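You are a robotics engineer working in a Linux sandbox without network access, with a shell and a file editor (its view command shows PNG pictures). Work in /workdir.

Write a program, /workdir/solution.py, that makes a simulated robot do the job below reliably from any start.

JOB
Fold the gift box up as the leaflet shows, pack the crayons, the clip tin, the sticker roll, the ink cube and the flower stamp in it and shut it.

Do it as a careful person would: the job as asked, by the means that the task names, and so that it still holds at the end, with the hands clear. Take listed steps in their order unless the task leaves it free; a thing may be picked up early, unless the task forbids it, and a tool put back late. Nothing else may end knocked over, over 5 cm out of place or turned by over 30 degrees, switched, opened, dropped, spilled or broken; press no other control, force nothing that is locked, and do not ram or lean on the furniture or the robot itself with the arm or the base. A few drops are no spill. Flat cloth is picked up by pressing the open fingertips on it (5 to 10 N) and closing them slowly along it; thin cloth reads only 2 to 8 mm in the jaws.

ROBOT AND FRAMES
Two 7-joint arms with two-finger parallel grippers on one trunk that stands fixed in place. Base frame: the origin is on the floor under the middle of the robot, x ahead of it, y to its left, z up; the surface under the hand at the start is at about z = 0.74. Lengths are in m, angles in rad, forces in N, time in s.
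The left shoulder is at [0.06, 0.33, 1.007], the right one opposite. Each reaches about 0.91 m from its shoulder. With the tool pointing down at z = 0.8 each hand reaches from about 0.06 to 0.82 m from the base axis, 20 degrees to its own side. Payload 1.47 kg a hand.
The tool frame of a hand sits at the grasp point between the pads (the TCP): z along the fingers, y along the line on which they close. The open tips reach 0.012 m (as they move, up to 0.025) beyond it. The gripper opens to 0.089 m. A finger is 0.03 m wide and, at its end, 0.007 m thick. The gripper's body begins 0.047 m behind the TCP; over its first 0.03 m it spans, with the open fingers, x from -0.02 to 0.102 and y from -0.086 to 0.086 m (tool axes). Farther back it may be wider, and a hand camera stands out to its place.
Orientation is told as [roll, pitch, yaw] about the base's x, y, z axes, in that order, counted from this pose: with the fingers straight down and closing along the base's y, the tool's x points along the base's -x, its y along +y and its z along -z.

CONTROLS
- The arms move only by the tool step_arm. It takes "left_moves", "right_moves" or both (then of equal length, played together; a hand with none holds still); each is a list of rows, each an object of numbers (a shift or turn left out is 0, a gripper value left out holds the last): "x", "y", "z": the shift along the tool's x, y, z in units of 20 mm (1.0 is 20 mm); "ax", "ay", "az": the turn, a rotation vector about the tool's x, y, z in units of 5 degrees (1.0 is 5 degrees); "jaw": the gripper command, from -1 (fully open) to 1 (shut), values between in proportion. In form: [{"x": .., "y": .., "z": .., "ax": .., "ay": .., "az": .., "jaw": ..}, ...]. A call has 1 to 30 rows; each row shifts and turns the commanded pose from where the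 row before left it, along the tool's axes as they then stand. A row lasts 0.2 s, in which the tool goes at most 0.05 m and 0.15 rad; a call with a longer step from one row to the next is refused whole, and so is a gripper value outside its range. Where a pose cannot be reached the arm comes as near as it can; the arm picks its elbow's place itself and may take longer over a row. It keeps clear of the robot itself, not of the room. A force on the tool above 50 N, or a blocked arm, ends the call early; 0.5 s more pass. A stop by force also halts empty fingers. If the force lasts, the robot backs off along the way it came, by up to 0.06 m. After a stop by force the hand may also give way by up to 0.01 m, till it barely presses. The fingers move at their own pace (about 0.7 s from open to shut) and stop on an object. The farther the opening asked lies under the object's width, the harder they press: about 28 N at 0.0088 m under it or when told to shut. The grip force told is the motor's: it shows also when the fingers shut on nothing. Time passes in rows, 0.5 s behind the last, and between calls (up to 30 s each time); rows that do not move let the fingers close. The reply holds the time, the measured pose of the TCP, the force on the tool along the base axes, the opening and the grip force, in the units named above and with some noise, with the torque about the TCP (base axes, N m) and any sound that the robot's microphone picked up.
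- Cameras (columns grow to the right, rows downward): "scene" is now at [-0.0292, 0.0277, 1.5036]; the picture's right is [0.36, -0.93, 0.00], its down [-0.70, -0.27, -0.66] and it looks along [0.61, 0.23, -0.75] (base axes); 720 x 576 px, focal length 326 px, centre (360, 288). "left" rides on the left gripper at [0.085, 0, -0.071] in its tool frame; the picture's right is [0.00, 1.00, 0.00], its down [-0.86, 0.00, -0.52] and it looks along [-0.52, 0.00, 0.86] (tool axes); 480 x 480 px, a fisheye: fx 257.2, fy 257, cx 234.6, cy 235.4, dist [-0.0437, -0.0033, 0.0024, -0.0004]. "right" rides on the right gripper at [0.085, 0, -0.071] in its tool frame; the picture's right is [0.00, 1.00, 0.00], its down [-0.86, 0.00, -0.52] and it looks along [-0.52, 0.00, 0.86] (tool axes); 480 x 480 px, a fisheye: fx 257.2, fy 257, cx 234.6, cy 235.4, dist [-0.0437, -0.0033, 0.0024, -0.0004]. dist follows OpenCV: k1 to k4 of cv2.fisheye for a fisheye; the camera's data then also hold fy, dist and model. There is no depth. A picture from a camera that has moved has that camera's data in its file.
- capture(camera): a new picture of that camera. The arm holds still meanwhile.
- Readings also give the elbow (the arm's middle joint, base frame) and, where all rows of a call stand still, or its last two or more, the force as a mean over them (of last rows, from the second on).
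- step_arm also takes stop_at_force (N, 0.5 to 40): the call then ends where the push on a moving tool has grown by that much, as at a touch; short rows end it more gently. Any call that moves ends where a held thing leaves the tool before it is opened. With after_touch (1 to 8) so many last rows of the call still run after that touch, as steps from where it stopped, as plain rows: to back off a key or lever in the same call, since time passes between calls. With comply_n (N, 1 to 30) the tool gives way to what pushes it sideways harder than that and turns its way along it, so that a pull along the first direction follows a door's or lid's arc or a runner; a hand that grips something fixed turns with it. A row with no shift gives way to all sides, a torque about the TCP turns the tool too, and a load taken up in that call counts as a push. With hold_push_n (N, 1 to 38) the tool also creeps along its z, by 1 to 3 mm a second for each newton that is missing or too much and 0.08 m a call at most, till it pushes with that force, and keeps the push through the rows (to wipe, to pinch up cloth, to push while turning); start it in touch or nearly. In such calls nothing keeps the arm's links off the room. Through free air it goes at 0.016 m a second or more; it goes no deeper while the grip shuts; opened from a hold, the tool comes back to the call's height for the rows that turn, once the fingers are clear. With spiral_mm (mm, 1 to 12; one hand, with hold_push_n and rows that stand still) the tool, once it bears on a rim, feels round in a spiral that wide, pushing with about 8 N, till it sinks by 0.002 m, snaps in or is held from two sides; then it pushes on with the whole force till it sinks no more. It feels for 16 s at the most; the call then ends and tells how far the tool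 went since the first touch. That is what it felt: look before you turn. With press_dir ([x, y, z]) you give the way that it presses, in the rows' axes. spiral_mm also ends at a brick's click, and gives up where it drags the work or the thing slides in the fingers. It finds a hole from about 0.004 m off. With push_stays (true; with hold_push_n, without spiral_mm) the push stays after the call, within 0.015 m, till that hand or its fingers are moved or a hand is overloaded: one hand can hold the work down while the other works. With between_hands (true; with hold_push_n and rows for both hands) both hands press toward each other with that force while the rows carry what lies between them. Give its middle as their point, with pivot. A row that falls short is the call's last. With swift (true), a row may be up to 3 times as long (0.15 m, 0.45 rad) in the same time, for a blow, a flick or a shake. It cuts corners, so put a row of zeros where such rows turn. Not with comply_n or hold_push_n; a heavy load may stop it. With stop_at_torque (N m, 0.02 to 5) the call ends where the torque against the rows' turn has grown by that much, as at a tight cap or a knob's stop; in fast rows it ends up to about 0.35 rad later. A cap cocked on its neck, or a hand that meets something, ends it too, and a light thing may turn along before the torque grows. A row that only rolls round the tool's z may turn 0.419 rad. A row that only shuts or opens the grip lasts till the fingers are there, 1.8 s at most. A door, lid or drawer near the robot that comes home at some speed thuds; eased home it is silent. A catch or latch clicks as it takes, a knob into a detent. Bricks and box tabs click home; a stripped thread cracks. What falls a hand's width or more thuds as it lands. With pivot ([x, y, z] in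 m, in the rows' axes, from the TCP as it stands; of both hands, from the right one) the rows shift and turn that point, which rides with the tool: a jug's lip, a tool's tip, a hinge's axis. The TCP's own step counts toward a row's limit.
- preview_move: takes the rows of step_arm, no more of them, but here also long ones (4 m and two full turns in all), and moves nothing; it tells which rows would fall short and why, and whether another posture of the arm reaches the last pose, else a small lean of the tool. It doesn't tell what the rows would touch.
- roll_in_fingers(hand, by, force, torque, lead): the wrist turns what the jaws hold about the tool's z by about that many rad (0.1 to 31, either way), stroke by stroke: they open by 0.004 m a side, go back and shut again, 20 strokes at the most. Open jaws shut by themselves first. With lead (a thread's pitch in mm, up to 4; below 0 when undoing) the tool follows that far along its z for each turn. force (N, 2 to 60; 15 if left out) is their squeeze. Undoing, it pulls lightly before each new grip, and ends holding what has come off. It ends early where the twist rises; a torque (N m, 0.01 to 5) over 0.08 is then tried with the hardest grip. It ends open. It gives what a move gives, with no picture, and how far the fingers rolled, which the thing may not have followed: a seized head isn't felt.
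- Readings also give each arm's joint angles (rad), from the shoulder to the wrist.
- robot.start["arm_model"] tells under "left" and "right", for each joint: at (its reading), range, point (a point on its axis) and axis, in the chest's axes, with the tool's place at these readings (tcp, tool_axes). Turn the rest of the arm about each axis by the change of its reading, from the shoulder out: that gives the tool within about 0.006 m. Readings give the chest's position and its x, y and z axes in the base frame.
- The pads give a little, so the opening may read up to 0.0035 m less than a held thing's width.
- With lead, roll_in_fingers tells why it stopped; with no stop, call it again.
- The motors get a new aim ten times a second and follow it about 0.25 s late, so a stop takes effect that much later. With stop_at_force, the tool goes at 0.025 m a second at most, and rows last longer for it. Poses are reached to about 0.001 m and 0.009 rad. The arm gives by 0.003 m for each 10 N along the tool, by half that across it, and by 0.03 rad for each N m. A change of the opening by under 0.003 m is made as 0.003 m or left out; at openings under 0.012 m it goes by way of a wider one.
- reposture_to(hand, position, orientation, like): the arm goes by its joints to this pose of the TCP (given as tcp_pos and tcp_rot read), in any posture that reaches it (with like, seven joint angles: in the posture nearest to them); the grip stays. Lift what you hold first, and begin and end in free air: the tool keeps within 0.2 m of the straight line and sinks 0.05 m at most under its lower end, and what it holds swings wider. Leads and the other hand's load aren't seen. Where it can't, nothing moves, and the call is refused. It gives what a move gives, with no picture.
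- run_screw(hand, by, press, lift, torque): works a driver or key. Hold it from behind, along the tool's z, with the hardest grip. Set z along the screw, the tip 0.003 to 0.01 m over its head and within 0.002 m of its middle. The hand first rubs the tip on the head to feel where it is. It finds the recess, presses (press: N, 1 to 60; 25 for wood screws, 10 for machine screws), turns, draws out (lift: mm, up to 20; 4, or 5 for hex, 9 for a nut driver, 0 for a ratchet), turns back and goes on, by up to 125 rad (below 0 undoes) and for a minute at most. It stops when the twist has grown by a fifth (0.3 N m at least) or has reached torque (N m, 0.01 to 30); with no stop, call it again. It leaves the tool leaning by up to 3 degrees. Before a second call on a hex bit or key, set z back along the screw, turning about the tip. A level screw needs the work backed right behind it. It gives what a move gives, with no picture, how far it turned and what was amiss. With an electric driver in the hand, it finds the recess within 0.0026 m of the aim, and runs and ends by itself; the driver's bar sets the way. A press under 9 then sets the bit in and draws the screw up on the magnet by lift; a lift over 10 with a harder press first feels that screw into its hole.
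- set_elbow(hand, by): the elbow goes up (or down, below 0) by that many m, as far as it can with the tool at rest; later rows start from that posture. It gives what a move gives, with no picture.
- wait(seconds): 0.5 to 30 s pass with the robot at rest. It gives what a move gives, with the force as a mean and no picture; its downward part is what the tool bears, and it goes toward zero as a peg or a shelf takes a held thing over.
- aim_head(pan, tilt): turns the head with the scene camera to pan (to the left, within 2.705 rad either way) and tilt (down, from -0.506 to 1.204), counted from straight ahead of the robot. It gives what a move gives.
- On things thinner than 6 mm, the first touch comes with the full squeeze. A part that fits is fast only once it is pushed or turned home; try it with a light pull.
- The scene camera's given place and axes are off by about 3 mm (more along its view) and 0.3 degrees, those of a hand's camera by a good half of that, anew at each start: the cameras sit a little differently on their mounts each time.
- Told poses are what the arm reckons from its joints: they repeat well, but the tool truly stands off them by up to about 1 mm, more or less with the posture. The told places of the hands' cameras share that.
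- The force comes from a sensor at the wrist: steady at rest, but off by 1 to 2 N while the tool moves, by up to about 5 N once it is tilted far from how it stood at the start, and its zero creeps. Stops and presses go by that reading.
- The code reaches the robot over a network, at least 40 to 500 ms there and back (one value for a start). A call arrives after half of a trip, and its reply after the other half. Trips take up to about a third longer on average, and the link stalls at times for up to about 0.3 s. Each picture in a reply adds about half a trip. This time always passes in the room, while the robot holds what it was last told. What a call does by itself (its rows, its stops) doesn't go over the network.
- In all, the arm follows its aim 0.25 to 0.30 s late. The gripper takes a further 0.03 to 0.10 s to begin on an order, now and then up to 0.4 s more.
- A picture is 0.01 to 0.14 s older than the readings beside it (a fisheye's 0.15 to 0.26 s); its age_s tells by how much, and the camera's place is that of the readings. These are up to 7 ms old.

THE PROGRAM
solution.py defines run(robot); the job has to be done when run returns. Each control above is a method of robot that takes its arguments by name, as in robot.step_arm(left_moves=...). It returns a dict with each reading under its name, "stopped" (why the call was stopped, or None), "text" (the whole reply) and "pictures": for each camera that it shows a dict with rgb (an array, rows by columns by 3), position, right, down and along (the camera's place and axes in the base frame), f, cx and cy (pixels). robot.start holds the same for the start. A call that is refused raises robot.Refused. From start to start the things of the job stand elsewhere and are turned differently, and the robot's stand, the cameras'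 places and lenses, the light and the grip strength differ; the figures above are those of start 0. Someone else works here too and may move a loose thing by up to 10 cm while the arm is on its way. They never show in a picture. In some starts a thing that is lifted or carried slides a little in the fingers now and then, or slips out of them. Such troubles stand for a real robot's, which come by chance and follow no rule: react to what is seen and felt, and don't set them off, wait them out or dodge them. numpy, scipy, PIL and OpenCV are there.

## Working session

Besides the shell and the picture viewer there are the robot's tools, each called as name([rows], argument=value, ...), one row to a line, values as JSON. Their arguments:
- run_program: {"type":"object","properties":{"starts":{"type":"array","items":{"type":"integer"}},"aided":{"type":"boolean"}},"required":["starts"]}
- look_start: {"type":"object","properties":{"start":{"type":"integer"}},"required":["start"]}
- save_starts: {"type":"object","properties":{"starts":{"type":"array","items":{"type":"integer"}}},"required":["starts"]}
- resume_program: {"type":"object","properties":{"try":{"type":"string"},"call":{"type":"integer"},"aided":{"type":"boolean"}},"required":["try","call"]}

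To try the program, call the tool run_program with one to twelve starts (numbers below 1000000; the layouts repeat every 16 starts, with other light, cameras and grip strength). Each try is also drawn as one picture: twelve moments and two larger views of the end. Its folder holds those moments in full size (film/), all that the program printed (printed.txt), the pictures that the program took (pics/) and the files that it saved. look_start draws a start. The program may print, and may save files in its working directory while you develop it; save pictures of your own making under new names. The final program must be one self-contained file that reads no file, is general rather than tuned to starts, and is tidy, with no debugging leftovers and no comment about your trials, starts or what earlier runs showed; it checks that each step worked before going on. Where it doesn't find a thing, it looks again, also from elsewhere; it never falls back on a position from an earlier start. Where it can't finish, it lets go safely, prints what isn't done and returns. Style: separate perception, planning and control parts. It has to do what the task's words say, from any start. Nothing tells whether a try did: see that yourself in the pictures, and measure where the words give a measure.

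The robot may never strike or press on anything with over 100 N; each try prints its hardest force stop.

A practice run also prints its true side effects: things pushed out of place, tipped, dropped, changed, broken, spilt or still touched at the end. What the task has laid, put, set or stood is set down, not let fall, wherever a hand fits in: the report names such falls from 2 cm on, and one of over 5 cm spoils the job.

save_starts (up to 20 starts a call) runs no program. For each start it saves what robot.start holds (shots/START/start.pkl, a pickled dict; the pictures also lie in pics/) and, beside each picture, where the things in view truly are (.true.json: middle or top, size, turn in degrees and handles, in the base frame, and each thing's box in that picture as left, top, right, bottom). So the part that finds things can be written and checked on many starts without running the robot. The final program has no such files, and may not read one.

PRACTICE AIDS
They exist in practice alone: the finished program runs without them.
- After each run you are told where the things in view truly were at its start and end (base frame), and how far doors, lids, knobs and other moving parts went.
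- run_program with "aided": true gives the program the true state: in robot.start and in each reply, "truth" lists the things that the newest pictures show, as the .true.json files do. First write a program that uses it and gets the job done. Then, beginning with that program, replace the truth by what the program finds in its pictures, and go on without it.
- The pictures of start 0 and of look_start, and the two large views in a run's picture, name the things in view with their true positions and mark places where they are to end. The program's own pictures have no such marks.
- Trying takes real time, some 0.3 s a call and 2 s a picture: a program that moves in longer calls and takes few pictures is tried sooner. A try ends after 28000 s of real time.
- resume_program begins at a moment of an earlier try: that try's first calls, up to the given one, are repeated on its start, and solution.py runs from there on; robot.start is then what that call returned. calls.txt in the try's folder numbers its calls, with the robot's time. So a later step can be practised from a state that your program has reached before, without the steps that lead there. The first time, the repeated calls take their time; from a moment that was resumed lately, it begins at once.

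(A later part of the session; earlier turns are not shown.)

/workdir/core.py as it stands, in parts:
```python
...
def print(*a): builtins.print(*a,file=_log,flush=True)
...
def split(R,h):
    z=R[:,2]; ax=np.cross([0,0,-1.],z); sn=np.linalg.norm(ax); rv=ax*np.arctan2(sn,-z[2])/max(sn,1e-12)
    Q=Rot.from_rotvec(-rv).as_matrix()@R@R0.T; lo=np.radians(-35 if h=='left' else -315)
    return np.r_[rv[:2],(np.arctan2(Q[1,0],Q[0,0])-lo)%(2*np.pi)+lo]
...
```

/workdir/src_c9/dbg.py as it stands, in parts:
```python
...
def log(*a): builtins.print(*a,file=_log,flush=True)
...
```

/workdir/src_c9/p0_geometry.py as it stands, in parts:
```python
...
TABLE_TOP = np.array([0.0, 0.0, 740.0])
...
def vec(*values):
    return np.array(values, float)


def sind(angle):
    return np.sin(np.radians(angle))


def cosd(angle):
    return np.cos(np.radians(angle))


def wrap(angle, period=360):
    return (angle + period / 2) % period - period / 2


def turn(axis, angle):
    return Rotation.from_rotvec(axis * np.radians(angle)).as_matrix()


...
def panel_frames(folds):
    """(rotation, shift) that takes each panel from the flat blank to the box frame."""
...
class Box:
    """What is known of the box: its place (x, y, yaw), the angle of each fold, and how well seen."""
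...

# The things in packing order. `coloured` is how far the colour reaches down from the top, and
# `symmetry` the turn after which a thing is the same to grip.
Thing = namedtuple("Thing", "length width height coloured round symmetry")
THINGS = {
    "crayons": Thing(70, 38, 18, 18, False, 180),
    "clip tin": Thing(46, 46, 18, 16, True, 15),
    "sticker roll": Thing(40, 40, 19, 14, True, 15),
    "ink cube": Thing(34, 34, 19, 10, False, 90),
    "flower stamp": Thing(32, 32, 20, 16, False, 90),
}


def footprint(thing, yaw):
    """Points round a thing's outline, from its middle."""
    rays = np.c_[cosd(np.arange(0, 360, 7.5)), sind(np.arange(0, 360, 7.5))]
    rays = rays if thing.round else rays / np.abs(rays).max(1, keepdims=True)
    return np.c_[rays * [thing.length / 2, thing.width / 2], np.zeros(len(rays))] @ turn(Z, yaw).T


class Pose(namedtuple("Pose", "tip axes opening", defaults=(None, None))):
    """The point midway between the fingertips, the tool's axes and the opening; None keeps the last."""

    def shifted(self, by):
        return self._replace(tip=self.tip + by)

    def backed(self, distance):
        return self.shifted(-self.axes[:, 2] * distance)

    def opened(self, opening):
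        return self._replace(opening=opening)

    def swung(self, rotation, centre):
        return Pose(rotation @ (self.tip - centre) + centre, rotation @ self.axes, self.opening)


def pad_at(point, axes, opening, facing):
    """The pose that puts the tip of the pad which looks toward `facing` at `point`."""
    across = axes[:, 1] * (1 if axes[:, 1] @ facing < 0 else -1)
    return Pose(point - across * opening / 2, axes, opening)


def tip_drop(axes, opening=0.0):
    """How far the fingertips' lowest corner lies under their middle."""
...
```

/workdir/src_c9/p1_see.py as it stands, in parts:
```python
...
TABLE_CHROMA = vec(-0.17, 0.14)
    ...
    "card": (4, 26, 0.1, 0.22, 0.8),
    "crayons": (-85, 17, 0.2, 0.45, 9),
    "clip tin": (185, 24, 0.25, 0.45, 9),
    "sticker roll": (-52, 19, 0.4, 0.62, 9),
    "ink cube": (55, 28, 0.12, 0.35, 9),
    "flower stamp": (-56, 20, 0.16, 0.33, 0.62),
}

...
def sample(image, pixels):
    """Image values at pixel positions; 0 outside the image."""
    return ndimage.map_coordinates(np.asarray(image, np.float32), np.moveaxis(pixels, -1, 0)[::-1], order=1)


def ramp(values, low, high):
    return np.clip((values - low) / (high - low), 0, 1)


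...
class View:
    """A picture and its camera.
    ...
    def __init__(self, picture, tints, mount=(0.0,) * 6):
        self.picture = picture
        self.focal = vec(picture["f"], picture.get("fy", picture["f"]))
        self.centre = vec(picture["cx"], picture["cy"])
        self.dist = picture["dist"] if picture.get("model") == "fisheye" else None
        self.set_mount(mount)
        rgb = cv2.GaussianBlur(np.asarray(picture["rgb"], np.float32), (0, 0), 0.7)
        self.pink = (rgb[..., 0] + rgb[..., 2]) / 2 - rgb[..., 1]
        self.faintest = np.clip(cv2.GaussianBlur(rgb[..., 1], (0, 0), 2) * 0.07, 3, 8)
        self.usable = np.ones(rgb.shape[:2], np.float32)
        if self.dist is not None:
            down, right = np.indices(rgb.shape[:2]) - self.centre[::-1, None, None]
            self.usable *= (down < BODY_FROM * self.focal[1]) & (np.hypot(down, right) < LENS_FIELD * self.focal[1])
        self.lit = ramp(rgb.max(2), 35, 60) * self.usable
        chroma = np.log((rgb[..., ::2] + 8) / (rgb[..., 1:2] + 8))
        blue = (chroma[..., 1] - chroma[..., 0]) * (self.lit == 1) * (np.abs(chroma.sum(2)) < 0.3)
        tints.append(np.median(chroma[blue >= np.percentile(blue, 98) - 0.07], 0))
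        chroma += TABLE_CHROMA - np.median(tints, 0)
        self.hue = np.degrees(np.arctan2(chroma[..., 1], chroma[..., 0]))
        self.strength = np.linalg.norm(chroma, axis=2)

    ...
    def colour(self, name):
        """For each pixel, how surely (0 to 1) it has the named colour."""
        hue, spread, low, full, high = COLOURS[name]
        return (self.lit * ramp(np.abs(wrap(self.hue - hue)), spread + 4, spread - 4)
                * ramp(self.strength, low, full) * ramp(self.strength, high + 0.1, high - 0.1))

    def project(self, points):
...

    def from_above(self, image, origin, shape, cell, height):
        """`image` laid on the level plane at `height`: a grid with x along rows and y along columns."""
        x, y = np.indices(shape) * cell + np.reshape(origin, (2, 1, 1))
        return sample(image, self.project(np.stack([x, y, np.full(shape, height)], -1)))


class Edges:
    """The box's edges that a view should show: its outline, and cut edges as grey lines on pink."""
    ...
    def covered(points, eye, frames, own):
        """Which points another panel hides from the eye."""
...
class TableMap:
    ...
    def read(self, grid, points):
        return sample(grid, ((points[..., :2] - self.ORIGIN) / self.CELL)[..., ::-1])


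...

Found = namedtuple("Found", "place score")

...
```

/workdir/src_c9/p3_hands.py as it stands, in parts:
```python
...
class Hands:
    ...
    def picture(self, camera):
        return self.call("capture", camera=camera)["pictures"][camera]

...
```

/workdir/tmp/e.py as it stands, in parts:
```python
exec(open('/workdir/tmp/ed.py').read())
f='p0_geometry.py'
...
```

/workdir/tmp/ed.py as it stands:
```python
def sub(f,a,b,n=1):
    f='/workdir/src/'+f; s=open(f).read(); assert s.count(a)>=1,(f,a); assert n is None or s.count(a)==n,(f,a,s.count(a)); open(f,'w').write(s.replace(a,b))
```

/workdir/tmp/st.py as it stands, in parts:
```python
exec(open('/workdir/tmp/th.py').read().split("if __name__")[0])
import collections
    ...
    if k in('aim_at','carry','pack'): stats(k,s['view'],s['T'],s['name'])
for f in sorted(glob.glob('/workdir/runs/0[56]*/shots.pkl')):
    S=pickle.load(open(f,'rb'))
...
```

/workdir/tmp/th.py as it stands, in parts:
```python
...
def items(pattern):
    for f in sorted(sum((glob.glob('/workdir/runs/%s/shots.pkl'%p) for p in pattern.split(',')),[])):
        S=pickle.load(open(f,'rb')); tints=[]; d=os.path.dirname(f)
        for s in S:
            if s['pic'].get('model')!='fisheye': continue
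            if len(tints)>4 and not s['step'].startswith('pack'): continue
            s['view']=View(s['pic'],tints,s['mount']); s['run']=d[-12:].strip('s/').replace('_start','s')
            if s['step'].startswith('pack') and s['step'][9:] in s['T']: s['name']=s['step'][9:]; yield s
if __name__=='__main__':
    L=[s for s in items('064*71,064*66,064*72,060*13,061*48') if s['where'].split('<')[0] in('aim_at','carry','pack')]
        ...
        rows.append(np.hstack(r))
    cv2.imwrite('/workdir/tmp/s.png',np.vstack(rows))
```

```bash
cd /workdir; cat > tmp/e1.py <<'E'
exec(open('/workdir/tmp/ed.py').read())
s=open('/workdir/src/p0_geometry.py').read()
a=s.index('# The things in packing order.'); b=s.index('class Pose(')
s=s[:a]+s[b:]
s=s.replace('''def pad_at(point''','''def pad_at(point''')
s=s.replace('''        return Pose(rotation @ (self.tip - centre) + centre, rotation @ self.axes, self.opening)

''','''        return Pose(rotation @ (self.tip - centre) + centre, rotation @ self.axes, self.opening)

    def into(self, place):
        """This pose of the table frame as seen from a box at `place`."""
        return self.shifted(-vec(*place[:2], 0)).swung(turn(Z, -place[2]), 0)

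    def out_of(self, place):
        return self.swung(turn(Z, place[2]), 0).shifted(vec(*place[:2], 0))

''')
s=s.rstrip('\n')+'''


# The things in packing order. `coloured` is how far the colour reaches down from the top, and
# `symmetry` the turn after which a thing is the same to grip.
Thing = namedtuple("Thing", "length width height coloured round symmetry")
THINGS = {
    "crayons": Thing(70, 38, 18, 18, False, 180),
    "clip tin": Thing(46, 46, 18, 18, True, 15),
    "sticker roll": Thing(40, 40, 19, 19, True, 15),
    "ink cube": Thing(34, 34, 19, 9, False, 90),
    "flower stamp": Thing(32, 32, 20, 20, False, 90),
}
RAYS = np.c_[cosd(np.arange(0, 360, 11.25)), sind(np.arange(0, 360, 11.25))]


class Lie(namedtuple("Lie", "name middle axes")):
    """How a thing lies: its middle, and its axes along its length, its width and toward its top."""

    def ring(self, depth=0.0, scale=1.0):
        """Points round the thing, `depth` under its top."""
        thing = THINGS[self.name]
        rays = RAYS if thing.round else RAYS / np.abs(RAYS).max(1, keepdims=True)
        points = np.c_[rays * [thing.length, thing.width] * scale / 2, np.full(len(rays), thing.height / 2 - depth)]
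        return self.middle + points @ self.axes.T

    def points(self):
        return np.vstack([self.ring(), self.ring(THINGS[self.name].height), self.ring(scale=0.6)])

    def tilt(self):
        return np.degrees(np.arccos(min(abs(self.axes[2, 2]), 1)))

    def moved(self, start, end):
        """Where the thing comes to lie when it is carried from one pose to another."""
        rotation = end.axes @ start.axes.T
        return Lie(self.name, end.tip + rotation @ (self.middle - start.tip), rotation @ self.axes)

    def into(self, place):
        return Lie(self.name, *Pose(self.middle, self.axes).into(place)[:2])

    def out_of(self, place):
        return Lie(self.name, *Pose(self.middle, self.axes).out_of(place)[:2])
'''
open('/workdir/src/p0_geometry.py','w').write(s)

s=open('/workdir/src/p1_see.py').read()
a=s.index('Found = namedtuple')
s=s[:a]+'''# How far a fit may shift (mm) and turn (degrees) a thing along and about its own axes.
Leeway = namedtuple("Leeway", "shift swing")
LYING = Leeway((200, 200, 1.5), (1, 1, 200))
HELD = Leeway((30, 3, 8), (3, 20, 5))
ANYHOW = Leeway((200, 200, 200), (60, 60, 200))

# A patch of a thing's colour, told by how far it extends in the picture along each of RAYS.
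Patch = namedtuple("Patch", "view extent")
Match = namedtuple("Match", "lie misfit patches")


def colour_patches(view, name):
    colour, patches = view.colour(name), []
    for level in (0.35, 0.9):
        mask = ndimage.binary_closing(ndimage.binary_opening(colour > level, np.ones((3, 3))), iterations=2)
        contours = cv2.findContours(np.uint8(mask), cv2.RETR_EXTERNAL, cv2.CHAIN_APPROX_SIMPLE)[0]
        patches += [Patch(view, (c[:, 0] @ RAYS.T).max(0) + 0.3) for c in contours if cv2.contourArea(c) > 25]
    return patches


def fit_thing(patches, start, leeway, box=None):
    """The lie near `start` in which the thing's top lies within each patch, and each patch within the thing."""
    def unpack(x):
        return Lie(start.name, start.middle + start.axes @ x[:3], start.axes @ turn(x[3:], 1))

    def misfits(x):
        lie, parts = unpack(x), []
        points = np.vstack([lie.ring(), lie.ring(THINGS[lie.name].coloured)])
        for (view, extent), visible in zip(patches, shown):
            reach = view.project(points) @ RAYS.T
            least, most = reach[:len(RAYS)][visible].max(0, initial=-1e6), reach.max(0)
            scale = np.linalg.norm(lie.middle - view.position) / view.focal[0]
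            parts.append((0.85 * np.clip(extent, least, most) + 0.15 * most - extent) * scale)
        return np.concatenate(parts)

    x, loose, shown = np.zeros(6), np.concatenate(leeway), [slice(None)] * len(patches)
    for _ in range(2):
        x = least_squares(lambda x: np.r_[misfits(x), x / loose], x, x_scale=np.minimum(loose, 10),
                          loss="soft_l1", max_nfev=12, xtol=1e-3, ftol=1e-3).x
        shown = [patch.view.shows(unpack(x).ring(scale=0.95), box) for patch in patches]
    hidden = max(np.mean(~visible) for visible in shown)
    return Match(unpack(x), np.sqrt(np.mean(misfits(x) ** 2)) + 20 * max(hidden - 0.6, 0), patches)


def find_thing(view, last, radius, box=None, leeway=LYING):
    """The best match within `radius` of where the thing last lay, at that height and tilt; or None."""
    thing, matches = THINGS[last.name], []
    for patch in colour_patches(view, last.name):
        sight = view.ray(2 * patch.extent @ RAYS / len(RAYS))
        distance = (last.middle[2] + 5 - view.position[2]) / min(sight[2], -0.1)
        shift = (view.position + sight * distance - last.middle) * [1, 1, 0]
        size = 2 * patch.extent.mean() * distance / view.focal[0] / np.mean(thing[:2])
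        if np.linalg.norm(shift) < radius and 0.4 < size < 2.2:
            twists = (0,) if thing.round or leeway is HELD else range(0, thing.symmetry, 45)
            matches += [fit_thing([patch], Lie(last.name, last.middle + shift, turn(Z, twist) @ last.axes), leeway, box)
                        for twist in twists]
    return min(matches, key=lambda m: m.misfit + np.linalg.norm(m.lie.middle - last.middle) / 100, default=None)


def fit_any_way(matches, box):
    """The thing as several views show it, however it is tilted or raised."""
    patches, (name, middle, axes) = [match.patches[0] for match in matches], min(matches, key=lambda m: m.misfit).lie
    fits = [fit_thing(patches, Lie(name, middle, axes @ turn(U * x + V * y, 45)), ANYHOW, box)
            for x, y in ((0, 0), (1, 0), (-1, 0), (0, 1), (0, -1))]
    return min(fits, key=lambda m: m.misfit + m.lie.tilt() / 100)
'''
s=s.replace('''    def from_above(self''','''    def ray(self, pixel):
        """The direction in which a pixel looks, leaving the lens's small distortion aside."""
        offset = (pixel - self.centre) / self.focal
        radius = max(np.linalg.norm(offset), 1e-9)
        angle = np.arctan(radius) if self.dist is None else radius
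        return self.axes @ vec(*offset * np.sin(angle) / radius, np.cos(angle))

    def shows(self, points, box):
        """Which points lie in the picture with neither a finger nor the box in front of them."""
        visible = sample(self.lit, self.project(points)) > 0.3
        if box:
            *points, eye = (np.vstack([points, self.position]) - vec(*box.place[:2], 0)) @ turn(Z, box.place[2])
            visible &= ~Edges.covered(np.array(points), eye, panel_frames(box.folds), "floor")
        return visible

    def from_above(self''')
s=s.replace('''        self.lit = ramp(rgb.max(2), 35, 60) * self.usable
''','''        self.lit, self.bright = (ramp(rgb.max(2), *levels) * self.usable for levels in ((16, 26), (35, 60)))
''').replace('(self.lit == 1)','(self.bright == 1)')
s=s.replace('''        chroma += TABLE_CHROMA - np.median(tints, 0)
''','''        chroma = np.log((rgb[..., ::2] * np.exp(TABLE_CHROMA - np.median(tints, 0)) + 8) / (rgb[..., 1:2] + 8))
''')
s=s.replace('''        return (self.lit * ramp(np.abs(wrap(self.hue - hue)), spread + 4, spread - 4)
''','''        return ((self.lit if name in THINGS else self.bright) * ramp(np.abs(wrap(self.hue - hue)), spread + 4, spread - 4)
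''')
s=s.replace('''    "crayons": (-85, 17, 0.2, 0.45, 9),
    "clip tin": (185, 24, 0.25, 0.45, 9),
    "sticker roll": (-52, 19, 0.4, 0.62, 9),
    "ink cube": (55, 28, 0.12, 0.35, 9),
    "flower stamp": (-56, 20, 0.16, 0.33, 0.62),
''','''    "crayons": (-83, 15, 0.3, 0.65, 9),
    "clip tin": (185, 24, 0.25, 0.45, 9),
    "sticker roll": (-52, 17, 0.45, 0.75, 9),
    "ink cube": (55, 26, 0.15, 0.35, 9),
    "flower stamp": (-56, 16, 0.17, 0.33, 0.65),
''')
open('/workdir/src/p1_see.py','w').write(s)
E
python3 tmp/e1.py
cat > tmp/tf.py <<'E'
exec(open('/workdir/tmp/th.py').read().split("if __name__")[0])
import collections
def tl(name,t): return Lie(name,np.array(t['centre'])*1000-TABLE_TOP,turn(Z,t['yaw']))
def yerr(l,t): return 0 if THINGS[l.name].round else wrap(np.degrees(np.arctan2(l.axes[1,0],l.axes[0,0]))-t['yaw'],THINGS[l.name].symmetry)
def crop(view,m,name,c,tag):
    p=view.project(c).astype(int); R=75 if view.dist is not None else 25; x,y=np.clip(p-R,0,np.array(view.hue.shape[::-1])-2*R); k=100/R
    im=view.picture['rgb'][y:y+2*R,x:x+2*R,::-1]; im=np.uint8(255*(im/255.)**0.7); ms=np.uint8(np.dstack([view.colour(name)[y:y+2*R,x:x+2*R]*255]*3))
    im,ms=[cv2.resize(a,(200,200)) for a in(im,ms)]
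    if m:
        for d,col in((0,(0,255,0)),(THINGS[name].coloured,(0,0,255))):
            for a in (im,ms): cv2.polylines(a,[np.int32(((view.project(m.lie.ring(d))-(x,y)+0.5)*k-0.5)*8)],True,col,1,shift=3)
    cv2.putText(im,tag,(2,12),0,0.4,(0,255,255),1); return np.vstack([im,ms])
def sheet(ims,cols=9):
    ims=ims[:cols*3]
    while len(ims)%cols: ims.append(ims[0]*0)
    if ims: cv2.imwrite('/workdir/tmp/s.png',np.vstack([np.hstack(ims[i:i+cols]) for i in range(0,len(ims),cols)]))
if __name__=='__main__':
    R=collections.defaultdict(list); bad=[]
    def one(kind,run,view,name,t,box,lee,rad,last=None):
        T=tl(name,t); t0=time.time()
        last=last or T._replace(middle=T.middle+vec(10,-10,0) if lee is LYING else T.middle+vec(3,3,0),axes=T.axes if lee is HELD else np.eye(3))
        m=find_thing(view,last,rad,box,lee); e=m.lie.middle-T.middle if m else vec(99,99,99)
        if kind!='scene':
            away=(T.middle-view.position)*[1,1,0]; away/=np.linalg.norm(away); e=vec(e@away,e@np.cross(Z,away),e[2])
        R[name,kind].append((*e,yerr(m.lie,t) if m else 99,m.lie.tilt() if m else 99,m.misfit if m else 99,time.time()-t0))
        if not m or np.linalg.norm(e[:2])>(4 if kind!='scene' else 15) or m.misfit>(1.3 if kind!='scene' else 4): bad.append(crop(view,m,name,T.middle,'%s %s e%.0f m%.1f'%(run,kind[:3],np.linalg.norm(e),m.misfit if m else -1)))
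    if 'h' in sys.argv[1]:
      for s in items(sys.argv[2]):
        k=s['where'].split('<')[0]; t=s['T'][s['name']]
        if k in('aim_at','carry','pack') and t['tilt']<10: one(k,s['run']+'#%d'%s['n'],s['view'],s['name'],t,Box(s['place'],s['folds']),HELD if k=='carry' else LYING,110)
    if 's' in sys.argv[1]:
      for f in sorted(glob.glob('/workdir/runs/0[56]*/shots.pkl')):
        S=pickle.load(open(f,'rb'))
        if S and S[0]['pic'].get('model')!='fisheye':
            v=View(S[0]['pic'],[])
            for name in THINGS:
                if name in S[0]['T']: one('scene',f[14:25],v,name,S[0]['T'][name],None,LYING,330,Lie(name,vec(450,-100,13),np.eye(3)))
    for k in sorted(R): a=np.array(R[k]); print('%-13s%-7s%3d'%(*k,len(a)),'med',np.median(a[:,:6],0),'max',np.abs(a).max(0))
    print(len(bad),'bad'); sheet(bad)
E
python3 tmp/tf.py hs '055*,06*'
```

```text
clip tin     aim_at  36 med [ 2.5  1.2 -7.2  0.   0.1  0.5] max [ 3.7  2.6 10.4  0.   0.7  1.   0. ]
clip tin     carry   16 med [ 3.7  0.9 -5.1  0.   2.4  0.4] max [ 7.7  1.9 10.1  0.   7.5  0.5  0. ]
clip tin     pack    16 med [ 2.9  0.2 -5.9  0.   0.1  0.5] max [5.  1.2 9.6 0.  0.2 0.5 0. ]
clip tin     scene   33 med [-3.8  1.8 -0.9  0.   0.3  1.2] max [7.7 6.3 1.2 0.  0.5 1.7 0. ]
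crayons      aim_at  39 med [ 1.2  0.6 -3.8  0.   0.4  0.3] max [2.3 1.8 6.1 1.2 0.8 0.4 0.1]
crayons      carry   18 med [ 2.3  1.  -2.4  0.1  2.9  0.3] max [ 4.6  2.9  4.   3.5 23.4  1.1  0. ]
crayons      pack    17 med [ 1.8  0.5 -3.9  0.   0.4  0.3] max [4.1 1.1 5.8 0.6 0.5 0.4 0.1]
crayons      scene   33 med [-4.5  2.2 -1.   0.2  0.7  1. ] max [8.5 6.1 1.8 7.1 4.1 1.4 0.1]
flower stamp aim_at  16 med [ 0.1  0.1 -1.5  0.1  0.1  0.4] max [2.7 1.2 6.2 1.7 0.3 0.5 0.1]
flower stamp carry   15 med [ 2.7  0.2 -4.3  0.6  2.6  0.4] max [ 4.8  1.8  6.7  1.6 19.2  0.5  0. ]
flower stamp pack    15 med [ 4.4  0.2 -8.6 -0.2  0.2  0.6] max [ 6.3  1.2 11.1  0.6  0.3  0.6  0.2]
flower stamp scene   33 med [-3.   2.4 -1.4 -0.4  0.3  0.9] max [ 8.7  6.1  1.7 11.8  1.7  1.3  0.1]
ink cube     aim_at  15 med [ 2.2  0.4 -5.3  0.1  0.3  0.3] max [3.6 2.2 6.6 1.2 0.4 0.4 0.1]
ink cube     carry   15 med [-2.1  0.6 -2.3  0.6  4.4  0.3] max [ 6.1  2.1  5.   3.1 22.3  0.4  0. ]
ink cube     pack    15 med [ 0.5  0.4 -1.2 -0.1  0.3  0.3] max [2.  1.4 4.6 0.9 0.5 0.4 0.1]
ink cube     scene   33 med [-4.3  1.7 -0.8 -0.1  1.6  0.9] max [ 8.   7.3  1.1 10.1  8.3  1.5  0.1]
sticker roll aim_at  15 med [ 0.2  0.2 -0.8  0.   0.   0.2] max [1.4 1.8 1.2 0.  0.1 0.2 0. ]
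sticker roll carry   15 med [ 2.1  0.6 -3.   0.   1.3  0.2] max [4.4 1.5 4.8 0.  3.5 0.3 0. ]
sticker roll pack    15 med [ 0.7  0.4 -0.4  0.   0.1  0.4] max [5.3 1.2 4.9 0.  1.6 1.  0. ]
sticker roll scene   33 med [-3.5  2.1 -0.6  0.   0.2  1.3] max [7.7 6.7 0.9 0.  0.5 2.2 0.1]
30 bad
```

View /workdir/tmp/s.png

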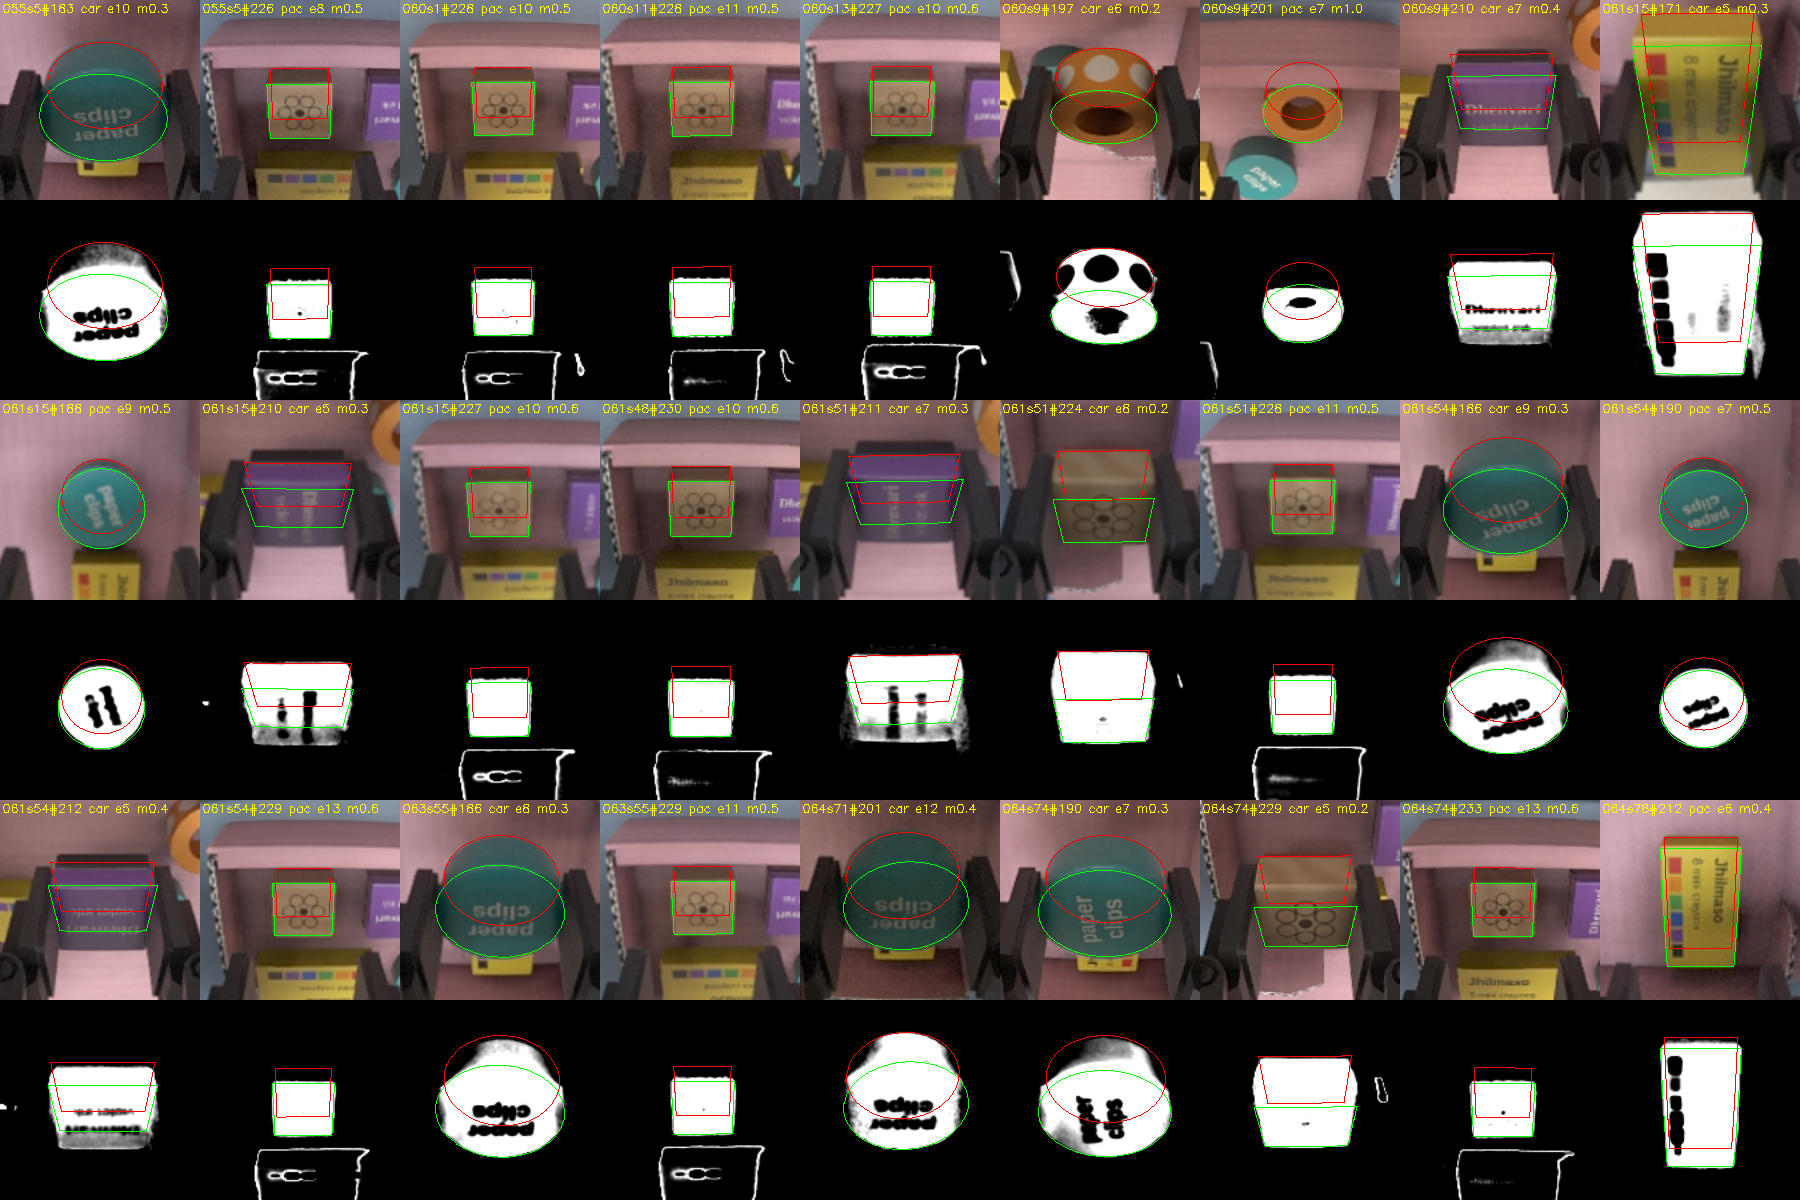

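```bash
cd /workdir; python3 - <<'E'
exec(open('/workdir/tmp/ed.py').read())
sub('p1_see.py','0.85 * np.clip(extent, least, most) + 0.15 * most','0.95 * np.clip(extent, least, most) + 0.05 * most')
sub('p1_see.py','Leeway((200, 200, 1.5), (1, 1, 200))','Leeway((200, 200, 0.4), (1, 1, 200))')
sub('p1_see.py','Leeway((30, 3, 8), (3, 20, 5))','Leeway((30, 3, 3), (2, 8, 5))')
sub('p1_see.py','(55, 26, 0.15, 0.35, 9)','(55, 26, 0.12, 0.28, 9)')
sub('p1_see.py','.max(0) + 0.3)','.max(0) + 0.6)')
E
sed -i 's/axes=T.axes if lee is HELD/axes=(np.diag([-1,-1,1.])@np.diag([-1,-1,1.])@(T.axes if name=="crayons" else turn(Z,t["yaw"]+round((AY-t["yaw"])\/THINGS[name].symmetry)*THINGS[name].symmetry))) if lee is HELD/; s/        if k in(.aim_at.,.carry.,.pack.) and/        AY=attitude("right",s["aims"]["right"][1])[2]\n&/' tmp/tf.py; python3 tmp/tf.py hs '055*,06*'
```

```text
clip tin     aim_at  36 med [-1.9  1.1 -0.8  0.   2.   0.9] max [2.5 2.5 1.4 0.  3.8 0.9 0. ]
clip tin     carry   16 med [ 2.5  0.9 -3.9  0.   1.2  0.3] max [ 7.2  1.9 10.7  0.   7.3  0.4  0. ]
clip tin     pack    16 med [-0.2  0.2 -0.3  0.   0.4  0.6] max [2.7 1.1 0.6 0.  1.4 0.8 0. ]
clip tin     scene   33 med [-2.9  1.6 -0.   0.   0.1  0.7] max [7.8 6.3 0.1 0.  0.2 1.  0. ]
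crayons      aim_at  39 med [-0.7  0.6 -0.2 -0.   1.7  0.4] max [3.2 1.7 0.9 1.2 2.7 0.5 0.1]
crayons      carry   18 med [ 1.2  1.  -2.1  0.1  2.2  0.3] max [ 3.6  2.9  3.2  3.7 23.1  1.1  0. ]
crayons      pack    17 med [-0.1  0.5 -0.3  0.1  1.9  0.4] max [3.  1.1 0.3 0.6 2.9 0.4 0.1]
crayons      scene   33 med [-4.5  2.1 -0.   0.3  0.5  0.9] max [9.4 6.  0.1 7.3 1.5 1.2 0.1]
flower stamp aim_at  16 med [-1.1  0.1 -0.   0.1  0.1  0.3] max [3.1 1.2 0.2 2.1 0.5 0.5 0.1]
flower stamp carry   15 med [ 1.1  0.6 -3.   0.5  6.   0.2] max [ 2.7  1.7  5.2  2.1 11.9  0.3  0. ]
flower stamp pack    15 med [-0.6  0.2 -0.4 -0.1  4.2  0.7] max [ 2.1  1.1  0.5  1.3 11.2  0.7  0.2]
flower stamp scene   33 med [-2.4  2.  -1.   0.6  0.2  0.6] max [ 8.3  6.2  1.  12.   0.8  1.   0.1]
ink cube     aim_at  15 med [-0.7  0.2 -0.2  0.1  0.4  0.4] max [3.1 2.1 0.3 1.1 0.9 0.6 0.1]
ink cube     carry   15 med [-2.2  0.5 -1.   0.6  3.5  0.3] max [ 5.8  1.9  2.6  3.3 11.7  0.6  0.1]
ink cube     pack    15 med [-0.   0.4 -0.   0.   0.2  0.2] max [1.6 1.4 0.1 1.  0.4 0.4 0.1]
ink cube     scene   33 med [-3.6  1.4 -0.   2.7  0.2  0.8] max [8.2 7.  0.  6.  2.8 1.  0.1]
sticker roll aim_at  15 med [ 0.   0.2 -0.   0.   0.   0.1] max [1.9 1.7 0.  0.  0.1 0.2 0. ]
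sticker roll carry   15 med [ 1.9  0.6 -2.8  0.   0.9  0.2] max [3.9 1.7 3.6 0.  2.  0.3 0. ]
sticker roll pack    15 med [0.3 0.4 0.  0.  0.1 0.2] max [1.5 1.3 0.1 0.  1.3 0.7 0. ]
sticker roll scene   33 med [-2.9  1.9 -0.   0.   0.1  0.6] max [7.3 6.7 0.  0.  0.4 1.4 0.1]
9 bad
```

```bash
cd /workdir; cat > tmp/tg.py <<'E'
exec(open('/workdir/tmp/tf.py').read().rsplit("if __name__",1)[0])
ims=[]
L=[s for s in items('064*66,064*78,053*15,054*15') if s['T'][s['name']]['tilt']>3 and not s['where'].startswith('carry')]
prev=None; seen=collections.Counter()
for s in L:
    seen[s['run']]+=1
    if seen[s['run']]>9: continue
    name=s['name']; t=s['T'][name]; T=tl(name,t); box=Box(s['place'],s['folds']) if s.get('folds') else None
    m=find_thing(s['view'],Lie(name,T.middle*[1,1,0]+Z*13,np.eye(3)),110,box)
    txt=''
    if m and prev and prev[0]==(s['run'],t) and np.linalg.norm(prev[1].patches[0].view.position-s['view'].position)>40:
        t0=time.time(); a=fit_any_way([prev[1],m],box); txt='ANY err %s tilt %.0f up %s mis %.2f %.1fs'%(a.lie.middle-T.middle,a.lie.tilt(),a.lie.axes[:,2],a.misfit,time.time()-t0); ims.append(crop(s['view'],a,name,T.middle,s['run']+'#%d'%s['n']))
    print(s['run'],s['n'],s['where'][:6],name,'tilt',t['tilt'],t['foot_top_z'],*(['flat err',m.lie.middle-T.middle,'mis %.2f'%m.misfit] if m else ['none']),txt)
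    prev=((s['run'],t),m) if m else None
for s in items('064*72,061*48'):
    if s['name']=='clip tin':
        T=tl('clip tin',s['T']['clip tin']); ims.insert(0,crop(s['view'],find_thing(s['view'],T,110),'clip tin',T.middle,s['where'])) if s['where'][:3]=='aim' else 0
sheet(ims[:18])
E
python3 tmp/tg.py
```

```text
064s66 177 pack<f crayons tilt 48 [0.743, 0.807] flat err [ 0.5 -4.7 -3.9] mis 0.88 
064s66 187 look<< crayons tilt 48 [0.743, 0.807] flat err [ -1.   -8.3 -22. ] mis 1.00 ANY err [-0.  -4.5 -5.5] tilt 46 up [-0.   0.7  0.7] mis 0.56 0.1s
064s66 189 look<< crayons tilt 48 [0.743, 0.807] flat err [  9.9   7.8 -22. ] mis 0.82 ANY err [-0.  -2.  -0.6] tilt 51 up [-0.1  0.8  0.6] mis 0.54 0.1s
064s66 192 aim_at crayons tilt 48 [0.743, 0.807] flat err [  2.4  -9.6 -20.7] mis 2.41 ANY err [ 0.5 -1.3 -1.8] tilt 51 up [-0.1  0.8  0.6] mis 0.39 0.1s
064s66 194 aim_at crayons tilt 48 [0.743, 0.807] flat err [ 0.7 -4.7 -4.5] mis 0.84 ANY err [ 0.5 -3.  -3. ] tilt 47 up [-0.1  0.7  0.7] mis 0.37 0.1s
064s66 196 aim_at crayons tilt 48 [0.743, 0.807] flat err [  1.7  -9.4 -17.8] mis 2.32 ANY err [ 0.6 -3.  -3.1] tilt 47 up [-0.1  0.7  0.7] mis 0.38 0.1s
064s66 198 aim_at crayons tilt 48 [0.743, 0.807] flat err [ 1.6 -5.4 -5.1] mis 0.82 ANY err [ 0.9 -3.1 -3.1] tilt 47 up [-0.1  0.7  0.7] mis 0.39 0.1s
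064s66 200 aim_at crayons tilt 48 [0.743, 0.807] flat err [  1.4  -9.4 -15.5] mis 2.16 ANY err [ 1.  -3.2 -3.1] tilt 47 up [-0.1  0.7  0.7] mis 0.35 0.1s
064s66 208 look<< crayons tilt 48 [0.743, 0.807] flat err [ -0.4  -7.6 -22. ] mis 0.92 ANY err [ 0.4 -1.6 -1.6] tilt 51 up [-0.1  0.8  0.6] mis 0.34 0.1s
064s78 180 look<< crayons tilt 10 [0.744, 0.775] flat err [ 0.9 -1.4 -6. ] mis 0.97 
064s78 182 look<< crayons tilt 10 [0.744, 0.775] flat err [ 4.  -1.7 -6. ] mis 0.40 ANY err [ 1.3 -1.  -2.6] tilt 9 up [-0.1 -0.1  1. ] mis 0.82 0.1s
064s78 185 aim_at crayons tilt 10 [0.744, 0.775] flat err [ 4.1 -1.6 -5.9] mis 0.98 ANY err [ 4.5 -1.9 -5.7] tilt 9 up [ 0.1 -0.1  1. ] mis 1.07 0.1s
064s78 187 aim_at crayons tilt 10 [0.744, 0.775] flat err [ 0.3 -5.4 -5.8] mis 0.40 ANY err [ 0.3 -1.4 -1.7] tilt 12 up [ 0.1 -0.2  1. ] mis 0.91 0.1s
064s78 198 look<< crayons tilt 10 [0.744, 0.775] flat err [ 0.9 -1.4 -6. ] mis 0.85 ANY err [0.9 0.4 2.9] tilt 15 up [-0.  -0.3  1. ] mis 0.48 0.1s
064s78 200 look<< crayons tilt 10 [0.744, 0.775] flat err [ 3.5 -1.8 -6. ] mis 0.44 ANY err [ 1.5 -1.2 -3.7] tilt 8 up [-0.1 -0.1  1. ] mis 0.76 0.1s
064s78 203 aim_at crayons tilt 10 [0.744, 0.775] flat err [ 0.3 -2.5 -6.1] mis 0.51 ANY err [ 0.5 -1.4 -2.2] tilt 7 up [-0.  -0.1  1. ] mis 0.69 0.1s
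```

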